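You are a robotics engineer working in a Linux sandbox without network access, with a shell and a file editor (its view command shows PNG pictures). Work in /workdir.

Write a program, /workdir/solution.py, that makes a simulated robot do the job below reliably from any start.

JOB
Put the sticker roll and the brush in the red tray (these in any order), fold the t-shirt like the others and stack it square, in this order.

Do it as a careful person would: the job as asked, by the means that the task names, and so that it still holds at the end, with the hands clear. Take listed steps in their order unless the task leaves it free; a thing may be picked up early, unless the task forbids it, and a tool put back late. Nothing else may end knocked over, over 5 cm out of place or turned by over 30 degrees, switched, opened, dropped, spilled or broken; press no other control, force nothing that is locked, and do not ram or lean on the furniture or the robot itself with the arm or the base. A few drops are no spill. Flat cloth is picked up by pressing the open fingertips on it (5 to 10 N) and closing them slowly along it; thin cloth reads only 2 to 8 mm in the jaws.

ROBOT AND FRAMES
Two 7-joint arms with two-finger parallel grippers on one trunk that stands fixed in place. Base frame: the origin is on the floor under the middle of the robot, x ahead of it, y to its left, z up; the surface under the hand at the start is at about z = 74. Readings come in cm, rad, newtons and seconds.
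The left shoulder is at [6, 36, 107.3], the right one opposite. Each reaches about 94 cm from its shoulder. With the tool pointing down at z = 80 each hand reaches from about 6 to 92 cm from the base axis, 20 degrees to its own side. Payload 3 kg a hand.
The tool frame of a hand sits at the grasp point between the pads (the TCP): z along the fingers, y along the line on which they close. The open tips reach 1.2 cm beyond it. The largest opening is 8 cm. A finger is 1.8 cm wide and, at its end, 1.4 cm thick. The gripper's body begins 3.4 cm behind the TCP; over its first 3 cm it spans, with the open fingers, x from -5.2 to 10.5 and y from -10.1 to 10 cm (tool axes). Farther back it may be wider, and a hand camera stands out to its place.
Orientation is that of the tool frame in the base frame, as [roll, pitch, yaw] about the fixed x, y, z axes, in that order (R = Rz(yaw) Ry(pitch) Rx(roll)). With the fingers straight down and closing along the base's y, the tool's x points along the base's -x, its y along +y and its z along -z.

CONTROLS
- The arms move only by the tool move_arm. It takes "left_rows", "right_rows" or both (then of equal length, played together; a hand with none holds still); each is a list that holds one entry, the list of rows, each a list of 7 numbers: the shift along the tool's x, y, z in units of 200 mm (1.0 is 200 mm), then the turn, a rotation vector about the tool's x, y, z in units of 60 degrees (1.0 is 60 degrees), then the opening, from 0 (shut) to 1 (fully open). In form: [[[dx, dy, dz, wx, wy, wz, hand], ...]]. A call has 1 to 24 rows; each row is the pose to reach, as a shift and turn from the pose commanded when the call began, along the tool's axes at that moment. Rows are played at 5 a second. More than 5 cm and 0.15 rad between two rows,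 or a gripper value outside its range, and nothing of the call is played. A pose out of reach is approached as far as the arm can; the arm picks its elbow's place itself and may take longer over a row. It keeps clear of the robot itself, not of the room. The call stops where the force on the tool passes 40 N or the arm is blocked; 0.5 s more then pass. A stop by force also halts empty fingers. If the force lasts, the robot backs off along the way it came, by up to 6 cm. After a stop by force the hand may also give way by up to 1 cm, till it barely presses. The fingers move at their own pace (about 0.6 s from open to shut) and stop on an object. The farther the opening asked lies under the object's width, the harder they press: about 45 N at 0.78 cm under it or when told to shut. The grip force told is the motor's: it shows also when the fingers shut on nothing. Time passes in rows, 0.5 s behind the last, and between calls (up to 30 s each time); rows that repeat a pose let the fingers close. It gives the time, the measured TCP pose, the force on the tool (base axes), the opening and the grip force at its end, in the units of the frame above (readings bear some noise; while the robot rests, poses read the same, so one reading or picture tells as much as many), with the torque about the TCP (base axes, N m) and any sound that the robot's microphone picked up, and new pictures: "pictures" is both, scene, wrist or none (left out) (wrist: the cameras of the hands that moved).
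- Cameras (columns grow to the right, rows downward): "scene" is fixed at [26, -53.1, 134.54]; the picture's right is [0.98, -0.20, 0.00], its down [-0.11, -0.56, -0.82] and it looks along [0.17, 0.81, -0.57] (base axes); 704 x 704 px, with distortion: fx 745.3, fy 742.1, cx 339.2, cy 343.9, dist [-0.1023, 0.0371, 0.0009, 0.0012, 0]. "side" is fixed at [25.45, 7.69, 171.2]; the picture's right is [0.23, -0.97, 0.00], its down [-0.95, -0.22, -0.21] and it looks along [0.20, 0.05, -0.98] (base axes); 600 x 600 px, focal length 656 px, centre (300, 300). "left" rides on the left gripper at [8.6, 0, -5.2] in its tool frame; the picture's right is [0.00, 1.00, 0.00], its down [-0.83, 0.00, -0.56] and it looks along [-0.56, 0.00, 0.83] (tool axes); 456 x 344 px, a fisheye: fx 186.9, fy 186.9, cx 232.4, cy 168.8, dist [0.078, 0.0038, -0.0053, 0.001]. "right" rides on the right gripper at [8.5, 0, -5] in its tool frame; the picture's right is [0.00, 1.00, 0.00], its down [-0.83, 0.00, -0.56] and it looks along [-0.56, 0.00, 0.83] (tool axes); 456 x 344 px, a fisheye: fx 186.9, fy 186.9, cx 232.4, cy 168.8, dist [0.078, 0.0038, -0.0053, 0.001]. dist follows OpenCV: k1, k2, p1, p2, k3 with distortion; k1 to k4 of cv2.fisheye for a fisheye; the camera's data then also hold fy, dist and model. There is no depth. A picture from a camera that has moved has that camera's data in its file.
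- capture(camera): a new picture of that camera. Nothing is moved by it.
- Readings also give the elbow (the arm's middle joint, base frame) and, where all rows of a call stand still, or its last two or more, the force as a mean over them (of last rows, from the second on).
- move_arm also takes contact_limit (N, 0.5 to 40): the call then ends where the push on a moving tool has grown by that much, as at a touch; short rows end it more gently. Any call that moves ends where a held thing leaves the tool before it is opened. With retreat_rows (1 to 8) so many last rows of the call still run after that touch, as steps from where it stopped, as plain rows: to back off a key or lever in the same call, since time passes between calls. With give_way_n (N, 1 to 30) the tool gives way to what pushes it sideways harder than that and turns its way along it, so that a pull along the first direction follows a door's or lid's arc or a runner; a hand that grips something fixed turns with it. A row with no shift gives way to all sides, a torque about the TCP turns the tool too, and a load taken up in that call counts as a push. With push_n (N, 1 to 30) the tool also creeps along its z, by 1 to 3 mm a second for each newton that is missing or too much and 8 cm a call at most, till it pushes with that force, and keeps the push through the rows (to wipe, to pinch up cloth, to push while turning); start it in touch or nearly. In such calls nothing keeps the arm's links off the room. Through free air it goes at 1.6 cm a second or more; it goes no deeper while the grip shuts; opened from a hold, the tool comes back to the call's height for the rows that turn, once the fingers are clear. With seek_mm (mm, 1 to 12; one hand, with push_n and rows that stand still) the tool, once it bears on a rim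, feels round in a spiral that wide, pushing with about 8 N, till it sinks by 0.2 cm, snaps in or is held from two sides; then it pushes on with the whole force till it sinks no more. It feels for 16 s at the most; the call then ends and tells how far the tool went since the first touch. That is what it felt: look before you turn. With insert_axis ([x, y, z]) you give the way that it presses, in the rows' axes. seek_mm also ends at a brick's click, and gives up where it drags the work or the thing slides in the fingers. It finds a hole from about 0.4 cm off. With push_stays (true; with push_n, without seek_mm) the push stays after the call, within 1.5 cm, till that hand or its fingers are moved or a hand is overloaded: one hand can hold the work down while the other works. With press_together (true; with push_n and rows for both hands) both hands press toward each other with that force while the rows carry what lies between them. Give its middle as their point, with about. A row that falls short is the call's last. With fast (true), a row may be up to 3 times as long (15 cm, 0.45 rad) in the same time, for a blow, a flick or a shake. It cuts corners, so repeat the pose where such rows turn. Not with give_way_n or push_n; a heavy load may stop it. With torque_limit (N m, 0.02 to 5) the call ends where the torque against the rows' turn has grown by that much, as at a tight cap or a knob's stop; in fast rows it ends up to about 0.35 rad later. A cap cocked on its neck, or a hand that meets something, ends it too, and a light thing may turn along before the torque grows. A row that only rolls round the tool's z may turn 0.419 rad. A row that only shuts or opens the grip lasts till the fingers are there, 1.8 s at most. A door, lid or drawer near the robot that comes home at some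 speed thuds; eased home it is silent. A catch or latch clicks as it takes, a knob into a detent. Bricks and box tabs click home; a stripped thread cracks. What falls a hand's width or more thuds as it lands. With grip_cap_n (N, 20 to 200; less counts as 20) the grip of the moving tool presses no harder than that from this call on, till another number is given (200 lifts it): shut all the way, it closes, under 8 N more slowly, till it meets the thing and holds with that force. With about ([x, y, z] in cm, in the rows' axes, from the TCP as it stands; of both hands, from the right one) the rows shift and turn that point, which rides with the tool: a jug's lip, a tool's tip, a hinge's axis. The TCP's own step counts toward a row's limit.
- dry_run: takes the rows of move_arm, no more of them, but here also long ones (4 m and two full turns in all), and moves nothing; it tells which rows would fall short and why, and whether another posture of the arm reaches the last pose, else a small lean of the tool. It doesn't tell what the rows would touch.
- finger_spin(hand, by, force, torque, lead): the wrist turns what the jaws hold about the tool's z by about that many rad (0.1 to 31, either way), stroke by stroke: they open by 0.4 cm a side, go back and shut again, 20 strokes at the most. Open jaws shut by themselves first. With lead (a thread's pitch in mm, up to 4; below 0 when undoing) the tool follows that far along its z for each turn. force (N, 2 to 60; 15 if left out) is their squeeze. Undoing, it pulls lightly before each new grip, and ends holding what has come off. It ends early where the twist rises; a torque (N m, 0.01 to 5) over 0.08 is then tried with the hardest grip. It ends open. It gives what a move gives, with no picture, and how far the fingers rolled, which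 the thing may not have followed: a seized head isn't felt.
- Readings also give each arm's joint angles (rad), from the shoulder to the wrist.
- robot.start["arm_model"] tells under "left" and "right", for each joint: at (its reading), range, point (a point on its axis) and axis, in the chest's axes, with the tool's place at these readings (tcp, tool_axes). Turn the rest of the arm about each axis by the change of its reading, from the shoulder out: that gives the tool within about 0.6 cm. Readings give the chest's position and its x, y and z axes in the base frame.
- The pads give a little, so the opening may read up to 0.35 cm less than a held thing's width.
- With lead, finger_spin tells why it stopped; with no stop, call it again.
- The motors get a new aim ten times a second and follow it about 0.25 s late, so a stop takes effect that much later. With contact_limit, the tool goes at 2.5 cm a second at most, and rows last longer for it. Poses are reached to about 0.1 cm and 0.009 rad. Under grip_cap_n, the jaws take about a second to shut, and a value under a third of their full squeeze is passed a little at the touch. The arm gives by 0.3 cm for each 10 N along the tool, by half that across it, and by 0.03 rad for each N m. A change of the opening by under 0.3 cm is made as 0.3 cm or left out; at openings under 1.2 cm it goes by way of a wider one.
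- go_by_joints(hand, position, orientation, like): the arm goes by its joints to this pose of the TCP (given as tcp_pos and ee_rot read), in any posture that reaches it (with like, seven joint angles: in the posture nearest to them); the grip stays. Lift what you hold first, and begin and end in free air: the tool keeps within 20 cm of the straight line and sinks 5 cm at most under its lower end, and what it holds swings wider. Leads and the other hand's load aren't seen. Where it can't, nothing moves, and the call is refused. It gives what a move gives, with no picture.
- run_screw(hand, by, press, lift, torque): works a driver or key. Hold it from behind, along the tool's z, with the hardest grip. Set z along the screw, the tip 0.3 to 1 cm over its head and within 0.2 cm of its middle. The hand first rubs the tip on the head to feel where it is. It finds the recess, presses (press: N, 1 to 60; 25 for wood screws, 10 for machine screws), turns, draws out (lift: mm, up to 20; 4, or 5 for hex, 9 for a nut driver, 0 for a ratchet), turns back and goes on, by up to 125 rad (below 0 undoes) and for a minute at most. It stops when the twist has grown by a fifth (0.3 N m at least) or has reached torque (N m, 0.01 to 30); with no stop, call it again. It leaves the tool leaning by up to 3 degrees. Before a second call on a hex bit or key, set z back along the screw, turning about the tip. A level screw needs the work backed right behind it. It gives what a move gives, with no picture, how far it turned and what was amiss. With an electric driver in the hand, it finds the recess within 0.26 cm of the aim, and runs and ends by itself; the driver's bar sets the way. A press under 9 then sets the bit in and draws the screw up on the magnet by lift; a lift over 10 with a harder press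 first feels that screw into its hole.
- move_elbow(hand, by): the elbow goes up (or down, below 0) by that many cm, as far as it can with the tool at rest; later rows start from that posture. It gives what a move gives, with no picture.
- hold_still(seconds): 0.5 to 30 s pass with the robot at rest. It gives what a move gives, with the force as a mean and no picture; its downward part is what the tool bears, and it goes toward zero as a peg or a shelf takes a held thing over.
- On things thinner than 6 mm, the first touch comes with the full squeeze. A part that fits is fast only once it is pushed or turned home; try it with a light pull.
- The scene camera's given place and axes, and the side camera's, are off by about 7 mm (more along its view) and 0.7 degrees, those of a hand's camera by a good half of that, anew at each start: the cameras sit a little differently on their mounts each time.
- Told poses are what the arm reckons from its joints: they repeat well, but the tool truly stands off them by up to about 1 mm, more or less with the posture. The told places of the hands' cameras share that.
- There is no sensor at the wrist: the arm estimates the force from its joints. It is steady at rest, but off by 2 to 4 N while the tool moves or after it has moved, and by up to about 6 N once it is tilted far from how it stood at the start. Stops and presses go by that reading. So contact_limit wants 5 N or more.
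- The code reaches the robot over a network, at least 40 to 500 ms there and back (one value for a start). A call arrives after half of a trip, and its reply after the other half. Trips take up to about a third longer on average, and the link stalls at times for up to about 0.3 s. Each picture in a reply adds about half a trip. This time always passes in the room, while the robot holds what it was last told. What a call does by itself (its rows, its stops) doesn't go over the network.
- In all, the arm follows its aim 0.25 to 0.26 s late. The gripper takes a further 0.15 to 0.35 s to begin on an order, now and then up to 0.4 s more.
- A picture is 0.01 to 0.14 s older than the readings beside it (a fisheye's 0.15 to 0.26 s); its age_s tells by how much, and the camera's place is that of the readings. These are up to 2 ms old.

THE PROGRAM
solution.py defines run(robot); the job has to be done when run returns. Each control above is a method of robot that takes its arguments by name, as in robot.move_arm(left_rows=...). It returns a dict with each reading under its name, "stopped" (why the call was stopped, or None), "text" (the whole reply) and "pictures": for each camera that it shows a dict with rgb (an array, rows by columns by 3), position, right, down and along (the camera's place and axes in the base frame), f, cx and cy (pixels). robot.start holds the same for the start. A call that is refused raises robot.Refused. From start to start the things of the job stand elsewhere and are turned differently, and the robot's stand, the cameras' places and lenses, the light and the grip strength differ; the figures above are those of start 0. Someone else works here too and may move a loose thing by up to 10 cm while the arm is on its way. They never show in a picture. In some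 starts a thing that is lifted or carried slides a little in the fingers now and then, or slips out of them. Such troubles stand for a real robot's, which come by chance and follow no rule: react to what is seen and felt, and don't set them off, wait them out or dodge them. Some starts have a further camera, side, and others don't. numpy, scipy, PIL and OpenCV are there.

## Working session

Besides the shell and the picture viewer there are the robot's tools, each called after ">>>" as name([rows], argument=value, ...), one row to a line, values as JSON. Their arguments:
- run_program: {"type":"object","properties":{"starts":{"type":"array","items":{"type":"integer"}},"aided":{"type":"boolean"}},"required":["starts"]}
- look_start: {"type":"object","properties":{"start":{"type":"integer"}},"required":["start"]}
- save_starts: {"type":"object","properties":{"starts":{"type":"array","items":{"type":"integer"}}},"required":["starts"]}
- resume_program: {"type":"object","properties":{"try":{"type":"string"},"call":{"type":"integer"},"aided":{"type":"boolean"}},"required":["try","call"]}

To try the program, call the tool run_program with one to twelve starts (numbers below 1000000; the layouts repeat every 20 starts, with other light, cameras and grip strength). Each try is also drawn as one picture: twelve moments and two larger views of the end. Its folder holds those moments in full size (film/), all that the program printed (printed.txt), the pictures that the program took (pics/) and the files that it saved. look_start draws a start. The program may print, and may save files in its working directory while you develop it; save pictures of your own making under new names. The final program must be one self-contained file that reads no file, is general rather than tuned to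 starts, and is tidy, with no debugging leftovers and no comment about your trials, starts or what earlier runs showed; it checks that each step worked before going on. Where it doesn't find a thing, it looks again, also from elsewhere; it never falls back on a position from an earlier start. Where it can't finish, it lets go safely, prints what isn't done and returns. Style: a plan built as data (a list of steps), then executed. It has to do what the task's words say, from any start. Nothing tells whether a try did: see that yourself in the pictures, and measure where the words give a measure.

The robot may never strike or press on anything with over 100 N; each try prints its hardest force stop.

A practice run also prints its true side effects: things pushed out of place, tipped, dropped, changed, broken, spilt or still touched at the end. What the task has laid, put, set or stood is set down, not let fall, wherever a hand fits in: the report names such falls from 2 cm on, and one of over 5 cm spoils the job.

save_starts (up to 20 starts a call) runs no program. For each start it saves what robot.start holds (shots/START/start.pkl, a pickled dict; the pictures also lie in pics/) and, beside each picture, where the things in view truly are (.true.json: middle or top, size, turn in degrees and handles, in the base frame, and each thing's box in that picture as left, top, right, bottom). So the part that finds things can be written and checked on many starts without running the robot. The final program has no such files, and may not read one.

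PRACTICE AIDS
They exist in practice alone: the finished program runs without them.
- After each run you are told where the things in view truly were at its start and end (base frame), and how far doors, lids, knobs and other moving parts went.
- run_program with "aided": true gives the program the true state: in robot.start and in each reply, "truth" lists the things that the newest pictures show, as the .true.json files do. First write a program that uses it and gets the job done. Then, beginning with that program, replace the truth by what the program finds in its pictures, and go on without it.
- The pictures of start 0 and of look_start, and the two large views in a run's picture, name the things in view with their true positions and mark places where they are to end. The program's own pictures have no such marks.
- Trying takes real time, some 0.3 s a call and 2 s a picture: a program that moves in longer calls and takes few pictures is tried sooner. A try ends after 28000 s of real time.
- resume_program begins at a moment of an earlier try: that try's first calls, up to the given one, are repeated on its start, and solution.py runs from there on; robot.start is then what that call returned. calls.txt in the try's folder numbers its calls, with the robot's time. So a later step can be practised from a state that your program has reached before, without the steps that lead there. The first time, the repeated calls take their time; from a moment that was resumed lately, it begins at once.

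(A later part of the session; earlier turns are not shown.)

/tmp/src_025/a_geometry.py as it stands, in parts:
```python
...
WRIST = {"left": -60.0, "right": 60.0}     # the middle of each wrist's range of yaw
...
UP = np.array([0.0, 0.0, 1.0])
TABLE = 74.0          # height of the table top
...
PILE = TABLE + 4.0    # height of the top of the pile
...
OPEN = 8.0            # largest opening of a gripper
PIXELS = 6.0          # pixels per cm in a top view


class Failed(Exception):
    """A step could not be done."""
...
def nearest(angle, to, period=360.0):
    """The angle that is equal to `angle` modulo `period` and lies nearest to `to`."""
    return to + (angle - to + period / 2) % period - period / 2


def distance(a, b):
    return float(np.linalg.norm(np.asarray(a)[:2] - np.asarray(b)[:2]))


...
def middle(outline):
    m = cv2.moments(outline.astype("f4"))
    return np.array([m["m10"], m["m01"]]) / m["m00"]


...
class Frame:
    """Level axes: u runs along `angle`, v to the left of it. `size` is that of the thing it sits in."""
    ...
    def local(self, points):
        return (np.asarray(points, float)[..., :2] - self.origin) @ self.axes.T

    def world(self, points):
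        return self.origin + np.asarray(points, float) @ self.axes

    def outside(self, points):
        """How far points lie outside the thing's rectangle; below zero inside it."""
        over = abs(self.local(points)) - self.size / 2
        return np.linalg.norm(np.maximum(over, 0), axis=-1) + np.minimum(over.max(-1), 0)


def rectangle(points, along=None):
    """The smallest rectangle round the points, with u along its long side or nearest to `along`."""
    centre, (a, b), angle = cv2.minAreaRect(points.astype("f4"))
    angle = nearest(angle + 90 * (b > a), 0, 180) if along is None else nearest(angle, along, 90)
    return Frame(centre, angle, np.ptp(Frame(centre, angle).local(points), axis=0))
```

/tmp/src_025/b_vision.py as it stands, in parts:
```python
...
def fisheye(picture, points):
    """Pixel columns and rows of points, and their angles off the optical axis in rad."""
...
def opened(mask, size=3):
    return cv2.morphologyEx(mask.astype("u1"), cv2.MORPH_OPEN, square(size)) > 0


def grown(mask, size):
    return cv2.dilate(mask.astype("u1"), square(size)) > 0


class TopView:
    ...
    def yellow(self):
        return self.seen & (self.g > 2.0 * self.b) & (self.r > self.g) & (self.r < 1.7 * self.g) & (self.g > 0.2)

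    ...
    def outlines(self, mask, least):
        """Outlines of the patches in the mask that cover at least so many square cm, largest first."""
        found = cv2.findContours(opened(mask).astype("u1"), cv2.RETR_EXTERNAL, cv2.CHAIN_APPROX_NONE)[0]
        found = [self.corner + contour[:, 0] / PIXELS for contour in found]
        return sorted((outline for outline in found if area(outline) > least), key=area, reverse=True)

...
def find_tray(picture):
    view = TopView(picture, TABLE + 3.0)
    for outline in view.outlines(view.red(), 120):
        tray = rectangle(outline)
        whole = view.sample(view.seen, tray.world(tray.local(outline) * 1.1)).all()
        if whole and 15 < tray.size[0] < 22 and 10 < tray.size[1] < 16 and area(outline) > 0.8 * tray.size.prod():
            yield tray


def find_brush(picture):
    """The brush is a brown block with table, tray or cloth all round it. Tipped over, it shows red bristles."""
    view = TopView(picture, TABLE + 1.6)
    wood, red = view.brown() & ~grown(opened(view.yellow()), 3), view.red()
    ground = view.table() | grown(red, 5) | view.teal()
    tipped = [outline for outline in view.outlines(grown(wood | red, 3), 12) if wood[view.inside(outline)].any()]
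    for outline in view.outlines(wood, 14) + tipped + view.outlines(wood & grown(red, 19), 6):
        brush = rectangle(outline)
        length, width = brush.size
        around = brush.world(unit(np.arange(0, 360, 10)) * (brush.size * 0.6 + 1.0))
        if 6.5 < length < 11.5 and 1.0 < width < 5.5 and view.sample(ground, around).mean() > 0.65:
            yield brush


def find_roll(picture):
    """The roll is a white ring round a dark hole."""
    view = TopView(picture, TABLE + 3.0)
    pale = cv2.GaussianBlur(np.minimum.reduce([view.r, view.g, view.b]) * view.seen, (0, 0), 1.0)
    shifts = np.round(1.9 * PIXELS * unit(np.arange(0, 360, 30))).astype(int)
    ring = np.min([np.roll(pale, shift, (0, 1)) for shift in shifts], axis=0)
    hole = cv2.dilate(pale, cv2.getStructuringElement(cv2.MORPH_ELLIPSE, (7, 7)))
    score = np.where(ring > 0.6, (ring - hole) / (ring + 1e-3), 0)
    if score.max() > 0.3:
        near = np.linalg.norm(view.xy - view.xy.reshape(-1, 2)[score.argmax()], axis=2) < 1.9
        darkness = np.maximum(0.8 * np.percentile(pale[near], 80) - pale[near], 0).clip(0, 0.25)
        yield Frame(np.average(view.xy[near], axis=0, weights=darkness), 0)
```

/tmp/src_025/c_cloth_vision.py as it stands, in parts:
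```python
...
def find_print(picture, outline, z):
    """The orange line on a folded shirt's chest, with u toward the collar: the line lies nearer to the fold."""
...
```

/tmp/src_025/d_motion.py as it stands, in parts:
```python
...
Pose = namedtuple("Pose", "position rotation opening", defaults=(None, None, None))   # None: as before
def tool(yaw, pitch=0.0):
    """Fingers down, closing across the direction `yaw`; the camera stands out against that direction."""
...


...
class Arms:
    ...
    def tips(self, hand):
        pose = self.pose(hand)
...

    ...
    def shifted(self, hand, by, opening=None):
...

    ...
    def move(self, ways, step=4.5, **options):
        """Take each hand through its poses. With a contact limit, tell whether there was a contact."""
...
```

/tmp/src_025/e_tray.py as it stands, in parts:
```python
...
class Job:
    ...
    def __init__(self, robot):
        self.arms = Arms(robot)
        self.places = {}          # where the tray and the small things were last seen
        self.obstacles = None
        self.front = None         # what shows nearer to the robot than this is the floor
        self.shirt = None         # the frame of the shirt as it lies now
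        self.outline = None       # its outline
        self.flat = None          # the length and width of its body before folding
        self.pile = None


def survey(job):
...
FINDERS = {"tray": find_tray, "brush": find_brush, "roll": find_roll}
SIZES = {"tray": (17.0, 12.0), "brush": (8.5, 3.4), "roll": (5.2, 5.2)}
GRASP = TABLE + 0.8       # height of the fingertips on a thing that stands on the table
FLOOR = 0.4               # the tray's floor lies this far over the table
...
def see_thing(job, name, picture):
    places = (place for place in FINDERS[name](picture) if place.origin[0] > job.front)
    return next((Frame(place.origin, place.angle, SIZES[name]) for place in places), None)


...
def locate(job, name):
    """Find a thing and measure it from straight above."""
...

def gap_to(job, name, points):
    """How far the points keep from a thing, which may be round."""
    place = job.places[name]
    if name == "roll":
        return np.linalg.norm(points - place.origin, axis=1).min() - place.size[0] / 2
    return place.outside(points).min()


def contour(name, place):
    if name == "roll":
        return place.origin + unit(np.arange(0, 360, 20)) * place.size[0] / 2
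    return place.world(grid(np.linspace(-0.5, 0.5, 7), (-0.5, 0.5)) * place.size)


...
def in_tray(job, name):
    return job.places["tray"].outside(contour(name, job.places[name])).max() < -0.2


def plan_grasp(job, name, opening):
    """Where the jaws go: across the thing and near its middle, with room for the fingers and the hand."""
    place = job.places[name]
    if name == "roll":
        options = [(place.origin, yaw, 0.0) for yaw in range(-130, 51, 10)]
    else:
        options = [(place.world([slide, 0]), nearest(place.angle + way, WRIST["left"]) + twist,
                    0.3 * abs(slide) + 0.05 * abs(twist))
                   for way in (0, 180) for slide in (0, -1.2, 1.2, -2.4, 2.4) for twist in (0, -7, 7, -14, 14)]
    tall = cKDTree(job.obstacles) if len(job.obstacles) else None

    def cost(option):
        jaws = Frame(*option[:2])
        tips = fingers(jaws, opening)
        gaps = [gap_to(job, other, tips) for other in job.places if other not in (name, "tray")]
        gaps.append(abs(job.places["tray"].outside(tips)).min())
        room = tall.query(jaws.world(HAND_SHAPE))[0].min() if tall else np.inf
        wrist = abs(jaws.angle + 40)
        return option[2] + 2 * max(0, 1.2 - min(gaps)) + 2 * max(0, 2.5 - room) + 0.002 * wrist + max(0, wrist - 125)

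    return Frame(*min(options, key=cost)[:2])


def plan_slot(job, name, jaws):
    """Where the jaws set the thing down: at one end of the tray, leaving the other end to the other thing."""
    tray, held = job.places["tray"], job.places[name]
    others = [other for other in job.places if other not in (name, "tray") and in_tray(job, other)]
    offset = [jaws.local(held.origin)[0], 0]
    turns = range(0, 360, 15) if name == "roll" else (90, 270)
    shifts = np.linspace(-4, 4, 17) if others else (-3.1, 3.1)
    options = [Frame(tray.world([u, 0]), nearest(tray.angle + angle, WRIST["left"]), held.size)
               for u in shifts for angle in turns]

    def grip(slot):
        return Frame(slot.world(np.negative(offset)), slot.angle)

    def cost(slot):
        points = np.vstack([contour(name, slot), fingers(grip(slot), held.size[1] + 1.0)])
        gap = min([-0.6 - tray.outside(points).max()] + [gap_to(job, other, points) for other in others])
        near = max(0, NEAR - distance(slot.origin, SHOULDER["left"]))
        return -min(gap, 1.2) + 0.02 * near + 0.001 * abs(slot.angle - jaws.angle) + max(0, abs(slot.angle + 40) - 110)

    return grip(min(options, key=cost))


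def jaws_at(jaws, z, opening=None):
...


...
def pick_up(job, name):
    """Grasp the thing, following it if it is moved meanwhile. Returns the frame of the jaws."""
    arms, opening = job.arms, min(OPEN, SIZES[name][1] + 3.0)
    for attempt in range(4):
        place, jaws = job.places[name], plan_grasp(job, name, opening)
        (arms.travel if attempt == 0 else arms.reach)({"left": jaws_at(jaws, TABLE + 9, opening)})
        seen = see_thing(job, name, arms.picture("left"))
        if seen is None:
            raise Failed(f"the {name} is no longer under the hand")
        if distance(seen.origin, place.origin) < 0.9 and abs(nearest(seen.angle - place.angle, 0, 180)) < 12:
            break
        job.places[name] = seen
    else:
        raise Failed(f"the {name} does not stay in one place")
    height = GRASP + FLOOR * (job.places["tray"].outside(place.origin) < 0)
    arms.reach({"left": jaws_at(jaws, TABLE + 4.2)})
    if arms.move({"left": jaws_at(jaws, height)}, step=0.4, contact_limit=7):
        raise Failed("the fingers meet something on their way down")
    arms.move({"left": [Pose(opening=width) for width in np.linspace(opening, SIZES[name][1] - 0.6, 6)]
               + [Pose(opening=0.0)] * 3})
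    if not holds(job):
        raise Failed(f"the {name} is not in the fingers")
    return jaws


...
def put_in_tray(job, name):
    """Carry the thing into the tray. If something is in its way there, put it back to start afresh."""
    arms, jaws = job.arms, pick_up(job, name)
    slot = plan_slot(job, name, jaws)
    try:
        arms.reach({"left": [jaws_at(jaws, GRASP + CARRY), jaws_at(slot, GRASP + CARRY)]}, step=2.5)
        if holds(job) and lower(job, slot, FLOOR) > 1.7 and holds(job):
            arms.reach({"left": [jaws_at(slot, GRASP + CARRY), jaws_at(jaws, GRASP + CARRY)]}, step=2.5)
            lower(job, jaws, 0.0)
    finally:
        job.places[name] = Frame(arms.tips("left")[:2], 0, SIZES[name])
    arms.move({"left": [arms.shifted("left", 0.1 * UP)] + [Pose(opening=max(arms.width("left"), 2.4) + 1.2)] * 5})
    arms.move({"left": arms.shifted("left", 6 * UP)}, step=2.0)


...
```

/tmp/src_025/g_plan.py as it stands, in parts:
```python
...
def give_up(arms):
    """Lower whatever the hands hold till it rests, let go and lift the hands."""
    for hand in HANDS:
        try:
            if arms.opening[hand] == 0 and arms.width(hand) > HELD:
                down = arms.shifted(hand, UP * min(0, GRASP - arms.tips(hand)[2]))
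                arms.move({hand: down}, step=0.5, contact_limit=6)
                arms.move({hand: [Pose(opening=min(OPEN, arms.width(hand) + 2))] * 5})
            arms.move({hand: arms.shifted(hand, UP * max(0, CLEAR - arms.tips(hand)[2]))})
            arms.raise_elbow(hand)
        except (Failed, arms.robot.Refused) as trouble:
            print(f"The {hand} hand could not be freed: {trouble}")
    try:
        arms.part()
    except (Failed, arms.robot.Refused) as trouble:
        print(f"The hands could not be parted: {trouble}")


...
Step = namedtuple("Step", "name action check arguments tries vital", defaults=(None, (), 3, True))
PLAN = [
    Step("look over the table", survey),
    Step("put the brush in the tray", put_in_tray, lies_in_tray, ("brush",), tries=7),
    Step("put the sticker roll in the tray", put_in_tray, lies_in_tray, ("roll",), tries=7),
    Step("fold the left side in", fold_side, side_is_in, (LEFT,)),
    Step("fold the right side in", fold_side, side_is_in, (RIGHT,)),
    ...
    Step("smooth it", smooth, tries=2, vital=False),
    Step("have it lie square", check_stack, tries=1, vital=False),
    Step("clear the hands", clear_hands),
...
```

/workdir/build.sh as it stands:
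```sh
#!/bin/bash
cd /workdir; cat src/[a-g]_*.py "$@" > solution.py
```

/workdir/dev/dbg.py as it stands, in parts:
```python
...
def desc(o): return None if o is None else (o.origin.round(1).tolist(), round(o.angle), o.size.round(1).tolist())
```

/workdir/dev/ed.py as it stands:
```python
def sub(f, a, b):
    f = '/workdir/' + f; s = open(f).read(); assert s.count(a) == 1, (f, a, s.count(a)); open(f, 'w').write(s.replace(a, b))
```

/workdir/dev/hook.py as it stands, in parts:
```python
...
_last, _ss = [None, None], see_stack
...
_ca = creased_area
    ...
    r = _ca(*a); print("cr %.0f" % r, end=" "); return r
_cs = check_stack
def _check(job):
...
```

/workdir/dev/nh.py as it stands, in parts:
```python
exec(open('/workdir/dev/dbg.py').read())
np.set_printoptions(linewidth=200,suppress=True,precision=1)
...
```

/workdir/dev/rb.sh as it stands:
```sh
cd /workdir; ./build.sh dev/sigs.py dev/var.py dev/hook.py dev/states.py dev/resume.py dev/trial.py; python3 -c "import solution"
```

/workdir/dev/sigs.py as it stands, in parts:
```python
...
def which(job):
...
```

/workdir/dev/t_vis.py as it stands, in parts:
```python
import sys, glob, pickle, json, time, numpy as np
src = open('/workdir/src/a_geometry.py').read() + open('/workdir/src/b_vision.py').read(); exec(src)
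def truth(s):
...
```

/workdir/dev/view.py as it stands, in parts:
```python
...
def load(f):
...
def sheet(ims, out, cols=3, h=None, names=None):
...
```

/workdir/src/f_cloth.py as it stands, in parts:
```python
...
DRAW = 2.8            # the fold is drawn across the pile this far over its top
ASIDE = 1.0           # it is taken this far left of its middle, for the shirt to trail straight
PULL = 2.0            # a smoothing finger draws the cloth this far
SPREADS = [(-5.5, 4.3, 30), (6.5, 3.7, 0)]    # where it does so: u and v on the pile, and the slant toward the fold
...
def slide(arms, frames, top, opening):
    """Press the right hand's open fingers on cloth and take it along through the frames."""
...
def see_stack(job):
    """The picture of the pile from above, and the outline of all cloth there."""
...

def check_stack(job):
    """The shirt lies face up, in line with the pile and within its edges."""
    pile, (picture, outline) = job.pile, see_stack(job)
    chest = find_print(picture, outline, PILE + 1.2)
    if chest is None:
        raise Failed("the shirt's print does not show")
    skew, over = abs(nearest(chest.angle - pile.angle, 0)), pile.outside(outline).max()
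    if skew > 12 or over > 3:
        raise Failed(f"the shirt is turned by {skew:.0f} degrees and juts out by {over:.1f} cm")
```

```bash
cd /workdir; python3 - <<'E'
import sys; sys.path.insert(0,'/workdir/dev')
from ed import sub
sub('src/f_cloth.py', "ASIDE = 1.0           # it is taken this far left of its middle, for the shirt to trail straight\n", "ASIDE = 0.45          # it is taken this far left of its middle, for the shirt to trail straight\nCOLLAR = 17.0         # from the print's line to the collar's edge\n")
s=open('src/f_cloth.py').read()
i=s.index('def check_stack(job):')
s=s[:i]+'''def collar_offset(job):
    """How far the collar lies to the left of the pile's middle."""
    return job.pile.local(job.chest.world([COLLAR, 0]))[1]


def is_square(job):
    """The shirt lies face up, its collar over the middle of the pile, and keeps to the pile's edges."""
    picture, outline = see_stack(job)
    job.chest = find_print(picture, outline, PILE + 1.2)
    if job.chest is None:
        raise Failed("the shirt's print does not show")
    return abs(collar_offset(job)) < 2.0 and job.pile.outside(outline).max() < 2.8


def square_up(job):
    """Press on the shirt near the side that its collar has to go to, and draw it there."""
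    pile, chest, side = job.pile, job.chest, -np.sign(collar_offset(job))
    start = Frame(chest.world([2.5 - pile.local(chest.origin)[0], 7.0 * side]), nearest(chest.angle, pile.angle) + 90)
    slide(job.arms, [start, Frame(pile.world([2.5, 7.3 * side]), pile.angle + 90)], PILE + 1.6, OPEN)
'''
open('src/f_cloth.py','w').write(s)
sub('src/g_plan.py', '''    Step("have it lie square", check_stack, tries=1, vital=False),''', '''    Step("square it on the pile", square_up, is_square, tries=2, vital=False),''')
sub('src/e_tray.py', '''        self.pile = None
''', '''        self.pile = None
        self.chest = None         # the frame of the shirt's print on the pile
''')
s=open('dev/hook.py').read()
i=s.index('_cs = check_stack')
s=s[:i]+'''def _square(job):
    r = is_square(job); pts = job.pile.local(_last[0])
    print("[c%.1f s%.0f" % (collar_offset(job), nearest(job.chest.angle - job.pile.angle, 0)), (pts.max(0) - job.pile.size / 2).round(1), (-pts.min(0) - job.pile.size / 2).round(1), "cr%.0f]" % _ca(_last[1], _last[0], PILE + 1.2), end=" "); return r
PLAN[:] = [s._replace(check=_square) if s.action is square_up else s for s in PLAN]
'''
open('dev/hook.py','w').write(s)
E
cat dev/log.py; python3 dev/log.py 027_start231 l 50 112 | cut -c1-170; cat runs/027_start231/calls.txt | sed -n 25,62p | cut -c1-150
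```

```text
import sys,pickle,glob,numpy as np
run,hands,t0,t1=sys.argv[1],sys.argv[2],float(sys.argv[3]),float(sys.argv[4])
for n,r in pickle.load(open('/workdir/runs/%s/log.pickle'%run,'rb')):
    if t0<=r['time_s']<=t1:
        o='%-11s %5.1f'%(n,r['time_s'])
        for h in [h for h in ('left','right') if h[0] in hands]:
            o+=' | %s y%d w%.1f F%s e%s'%(np.round(r[h+'_tcp_pos'],1).tolist(),np.degrees(r[h+'_ee_rot'][2])%360-180,r[h+'_gripper_width'],np.round(r[h+'_contact_force']).astype(int).tolist(),np.round(r[h+'_elbow']).astype(int).tolist())
            if 'j' in hands: o+=str(np.round(r[h+'_joint angles'],1).tolist())
        print(o.replace(', ',','),(r['stopped'] or '')[11:60])
travel       52.3 | [51.7,15.4,84.2] y-40 w8.0 F[3,0,1] e[22,31,135] 
reach        53.7 | [51.6,15.4,79.5] y-40 w8.0 F[0,2,2] e[25,30,133] 
pick_up      56.1 | [51.7,15.5,75.9] y-40 w8.0 F[0,1,2] e[27,29,131] 
pick_up      59.1 | [51.6,15.5,76.0] y-40 w5.0 F[-1,2,1] e[27,29,131] 
reach        60.4 | [50.5,16.1,82.0] y-41 w4.1 F[2,0,0] e[23,30,135] row 4 (left hand): the held thing left the tool; 
give_up      62.9 | [50.5,16.1,78.2] y-41 w0.0 F[0,0,4] e[25,30,133] row 9 (left hand): the force on the tool changed 
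give_up      64.9 | [50.5,16.1,78.2] y-41 w2.0 F[0,1,2] e[25,30,133] 
give_up      66.2 | [50.4,16.2,91.1] y-40 w2.0 F[0,0,2] e[16,32,138] 
give_up      67.0 | [50.5,16.2,91.2] y-41 w2.0 F[-1,-1,1] e[16,32,138] 
travel       69.8 | [42.7,21.0,93.4] y0 w8.0 F[0,0,3] e[14,33,139] 
travel       72.2 | [55.6,16.1,93.5] y0 w8.0 F[-1,2,3] e[25,31,133] 
travel       75.9 | [51.8,15.4,84.2] y-40 w8.0 F[0,0,2] e[22,31,135] 
reach        77.2 | [51.7,15.5,79.4] y-40 w8.0 F[0,1,2] e[25,30,133] 
pick_up      79.7 | [51.8,15.4,76.0] y-40 w8.0 F[1,1,2] e[27,29,131] 
pick_up      82.8 | [51.8,15.4,76.0] y-40 w5.0 F[1,1,2] e[27,29,131] 
reach        85.9 | [33.4,25.8,82.0] y-59 w5.0 F[2,1,1] e[12,33,139] 
lower        89.8 | [33.4,25.9,76.7] y-60 w5.0 F[-2,1,3] e[20,33,136] row 15 (left hand): the force on the tool changed
put_in_tray  92.0 | [33.4,25.9,76.8] y-60 w6.2 F[-2,0,2] e[20,33,137] 
put_in_tray  93.3 | [33.2,25.9,82.7] y-59 w6.2 F[-1,2,1] e[11,33,140] 
travel       96.5 | [42.8,21.0,93.6] y0 w7.9 F[0,1,2] e[15,33,139] 
travel       98.3 | [44.0,24.2,93.6] y0 w7.9 F[-1,0,2] e[15,34,139] 
travel      101.3 | [50.0,21.1,98.2] y-29 w7.9 F[0,1,1] e[10,34,140] 
travel      105.0 | [27.4,3.5,80.5] y0 w2.9 F[0,0,0] e[18,27,137] 
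reach       106.4 | [27.4,3.5,75.8] y0 w2.9 F[1,0,2] e[21,24,133] 
fold_side   108.1 | [27.4,3.5,75.5] y0 w2.9 F[0,1,6] e[22,24,133] 
fold_side   111.1 | [27.4,2.0,75.5] y0 w0.3 F[-1,5,7] e[22,23,133] 
25 42.6 s capture
26 44.3 s move_arm
27 44.4 s capture
28 46.1 s move_arm
29 46.2 s capture
30 48.6 s move_arm
31 48.7 s capture
32 52.3 s move_arm
33 52.4 s capture
34 53.7 s move_arm
35 56.1 s move_arm
36 59.1 s move_arm
37 60.4 s move_arm
38 62.9 s move_arm
39 64.9 s move_arm
40 66.2 s move_arm
41 67.0 s move_arm
42 69.8 s move_arm
43 70.0 s capture
44 72.2 s move_arm
45 72.3 s capture
46 75.9 s move_arm
47 76.0 s capture
48 77.2 s move_arm
49 79.7 s move_arm
50 82.8 s move_arm
51 85.9 s move_arm
52 89.8 s move_arm
53 92.0 s move_arm
54 93.3 s move_arm
55 96.5 s move_arm
56 96.6 s capture
57 98.3 s move_arm
58 98.4 s capture
59 101.3 s move_arm
60 101.4 s capture
61 105.0 s move_arm
62 106.4 s move_arm
```

```bash
cd /workdir; python3 - <<'E'
import sys; sys.path.insert(0,'/workdir/dev')
from ed import sub
sub('src/g_plan.py', '''        try:
            if arms.opening[hand] == 0 and''', '''        try:
            arms.move({hand: [Pose()] * 4})    # fingers that have just lost their hold shut meanwhile
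            if arms.opening[hand] == 0 and''')
E
cat > /tmp/w/rl.py <<'E'
exec(open('/workdir/dev/dbg.py').read())
ims=[];names=[]
for r in sorted(glob.glob('/workdir/runs/027_*'))[:8]:
    for k in (1,3,5):
        p=load(glob.glob(r+'/p%02d_*.pkl'%k)[0]); t=[x for x in p['truth'] if x['name']=='sticker roll']
        if not t: continue
        c,rw,_=fisheye(p,np.array(t[0]['centre'])); c,rw=int(c),int(rw)
        im=np.pad(p['rgb'],((40,40),(40,40),(0,0)))[rw+12:rw+68,c+12:c+68]
        ims.append(cv2.resize(im,(200,200),interpolation=cv2.INTER_CUBIC)); names.append(r[-3:]+' %d'%k)
    fs=sorted(glob.glob(r+'/p*pick_up.pkl')); p=load(fs[-1]); t=[x for x in p['truth'] if x['name']=='sticker roll']
    c,rw,_=fisheye(p,np.array(t[0]['centre'])); c,rw=int(c),int(rw)
    ims.append(cv2.resize(np.pad(p['rgb'],((80,80),(80,80),(0,0)))[rw+20:rw+140,c+20:c+140],(200,200),interpolation=cv2.INTER_CUBIC)); names.append('pick')
sheet(ims,'/workdir/v/a.jpg',8,200,names)
E
python3 /tmp/w/rl.py
```

```text
(no output)
```

View /workdir/v/a.jpg

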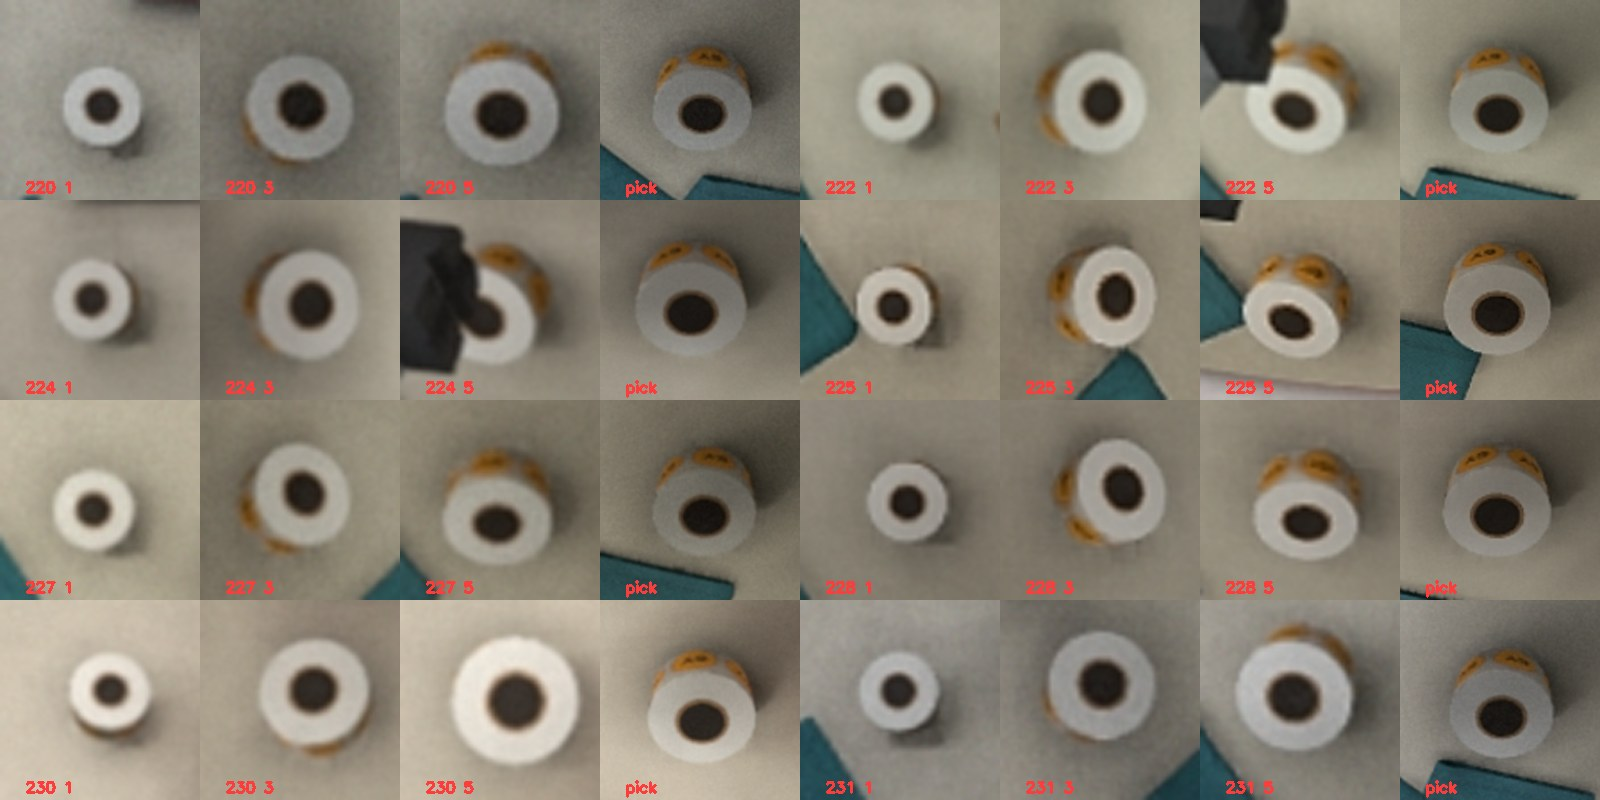

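```bash
cd /workdir; cp -r src /tmp/src_027; python3 - <<'E'
import sys; sys.path.insert(0,'/workdir/dev')
from ed import sub
A,B,E_='src/a_geometry.py','src/b_vision.py','src/e_tray.py'
sub(A, '''PIXELS = 6.0          # pixels per cm in a top view
''', '''PIXELS = 6.0          # pixels per cm in a top view
TRAY, BRUSH, ROLL, TIPPED_ROLL = (17.0, 12.0), (8.5, 3.4), (5.2, 5.2), (5.2, 3.0)    # sizes, seen from above
''')
sub(B, '''0.8 * tray.size.prod():
            yield tray
''', '''0.8 * tray.size.prod():
            yield Frame(tray.origin, tray.angle, TRAY)
''')
sub(B, '''> 0.65:
            yield brush
''', '''> 0.65:
            yield Frame(brush.origin, brush.angle, BRUSH)
''')
sub(B, '''    """The roll is a white ring round a dark hole."""''', '''    """The roll is a white ring round a dark hole. Tipped over, it shows a row of yellow stickers."""''')
sub(B, '''        yield Frame(np.average(view.xy[near], axis=0, weights=darkness), 0)
''', '''        yield Frame(np.average(view.xy[near], axis=0, weights=darkness), 0, ROLL)
    for outline in view.outlines(grown(opened(view.yellow()) & view.clear, 7), 10):
        row = rectangle(outline)
        if 4.5 < row.size[0] < 9 and 2.8 < row.size[1] < 4.8 and distance(row.origin, view.eye) < 20:
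            yield Frame(row.origin, row.angle, TIPPED_ROLL)
''')
sub(E_, '''SIZES = {"tray": (17.0, 12.0), "brush": (8.5, 3.4), "roll": (5.2, 5.2)}
''', '')
sub(E_, '''    places = (place for place in FINDERS[name](picture) if place.origin[0] > job.front)
    return next((Frame(place.origin, place.angle, SIZES[name]) for place in places), None)
''', '''    return next((place for place in FINDERS[name](picture) if place.origin[0] > job.front), None)
''')
sub(E_, '''def gap_to(job, name, points):
    """How far the points keep from a thing, which may be round."""
    place = job.places[name]
    if name == "roll":
''', '''def is_round(place):
    return place.size[0] == place.size[1]


def gap_to(place, points):
    """How far the points keep from a thing."""
    if is_round(place):
''')
sub(E_, '''def contour(name, place):
    if name == "roll":''', '''def contour(place):
    if is_round(place):''')
sub(E_, "contour(name, job.places[name])", "contour(job.places[name])")
sub(E_, '''    if name == "roll":
        options''', '''    if is_round(place):
        options''')
sub(E_, '''        options = [(place.world([slide, 0]), nearest(place.angle + way, WRIST["left"]) + twist,
                    0.3 * abs(slide) + 0.05 * abs(twist))
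                   for way in (0, 180) for slide in (0, -1.2, 1.2, -2.4, 2.4) for twist in (0, -7, 7, -14, 14)]''',
'''        shifts = place.size[0] * np.array([0, -0.14, 0.14, -0.28, 0.28])
        options = [(place.world([shift, 0]), nearest(place.angle + way, WRIST["left"]) + twist,
                    0.3 * abs(shift) + 0.05 * abs(twist))
                   for way in (0, 180) for shift in shifts for twist in (0, -7, 7, -14, 14)]''')
sub(E_, "[gap_to(job, other, tips) for other", "[gap_to(job.places[other], tips) for other")
sub(E_, '''    others = [other for other in job.places if other not in (name, "tray") and in_tray(job, other)]''',
 '''    others = [job.places[other] for other in job.places if other not in (name, "tray") and in_tray(job, other)]''')
sub(E_, '''if name == "roll" else (90, 270)''', '''if is_round(held) else (90, 270)''')
sub(E_, "contour(name, slot)", "contour(slot)")
sub(E_, "gap_to(job, other, points)", "gap_to(other, points)")
sub(E_, '''    arms, opening = job.arms, min(OPEN, SIZES[name][1] + 3.0)
    for attempt in range(4):
        place, jaws = job.places[name], plan_grasp(job, name, opening)
''', '''    arms = job.arms
    for attempt in range(4):
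        place = job.places[name]
        opening = min(OPEN, place.size[1] + 3.0)
        jaws = plan_grasp(job, name, opening)
''')
sub(E_, "SIZES[name][1] - 0.6", "place.size[1] - 0.6")
sub(E_, "Frame(arms.tips(\"left\")[:2], 0, SIZES[name])", "Frame(arms.tips(\"left\")[:2], 0, job.places[name].size)")
E
grep -n SIZES src/* dev/fake2.py dev/hook.py; cat > /tmp/w/fp.py <<'E'
exec(open('/workdir/dev/dbg.py').read())
n=0
for r in sorted(glob.glob('/workdir/runs/02[567]_*')):
    for f in sorted(glob.glob(r+'/p*.pkl')):
        k=int(os.path.basename(f)[1:3])
        if not (('survey' in f and k%2) or 'locate' in f or 'pick_up' in f): continue
        p=load(f); c=list(find_roll(p)); n+=1
        if any(x.size[1]<4 for x in c): print(r[-3:],os.path.basename(f),[desc(x) for x in c])
print(n)
E
time python3 /tmp/w/fp.py | cut -c1-200 | tail -40
```

```text
487
real	1m21.406s
user	1m9.619s
sys	0m4.518s
```

```bash
cd /workdir; cat > dev/exp.py <<'E'

TIPIT = 0
def tip_roll(job):
    if not TIPIT: return
    arms = job.arms; locate(job, "roll"); jaws = pick_up(job, "roll")
    at = jaws.origin if TIPIT == 1 else plan_slot(job, "roll", jaws).origin
    high = TABLE + (5.8 if TIPIT == 1 else 8.0)
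    arms.move({"left": [jaws_at(jaws, GRASP + 14), Pose(np.array([*at, TABLE + 16]), tool(-135)), Pose(None, tool(-135, 70))]}, step=2.5)
    arms.move({"left": Pose(np.array([*at, high]))}, step=1.0, contact_limit=8)
    arms.move({"left": [Pose(opening=OPEN)] * 5})
    arms.move({"left": [arms.shifted("left", 14 * UP), Pose(None, tool(-135))]}, step=2.5)
    job.places["roll"] = Frame(at, 0, ROLL); print("tipped", end=" ")
PLAN.insert(2, Step("tip the roll", tip_roll, tries=1, vital=False))
E
cat > dev/var.py <<'E'
VAR = {1: dict(TIPIT=1), 6: dict(TIPIT=1), 13: dict(TIPIT=1), 17: dict(TIPIT=2), 3: dict(TIPIT=2)}
E
./build.sh dev/sigs.py dev/var.py dev/hook.py dev/exp.py; cd /tmp/w/r; timeout 500 python3 /workdir/dev/fake2.py 4 2>&1 | tail -8 | cut -c1-250
```

```text
; 0.40/0.40 0.40/0.40 reach 0 [50.2 20.8]; 0.40/0.40 alved 0 [25.  20.7]; 0.40/0.40 ce_up 180 [25.2 20.8]; ed_up 10 [25.1 20.8]; 0.40 cr 0 cr 0 [c-0.0 s0 [-0.7 -0.6] [-0.6 -0.5] cr0] Done
== 4 time 320 [('roll', [-4.0, -0.0], 30), ('brush', [3.1, -0.0], 90)]
```

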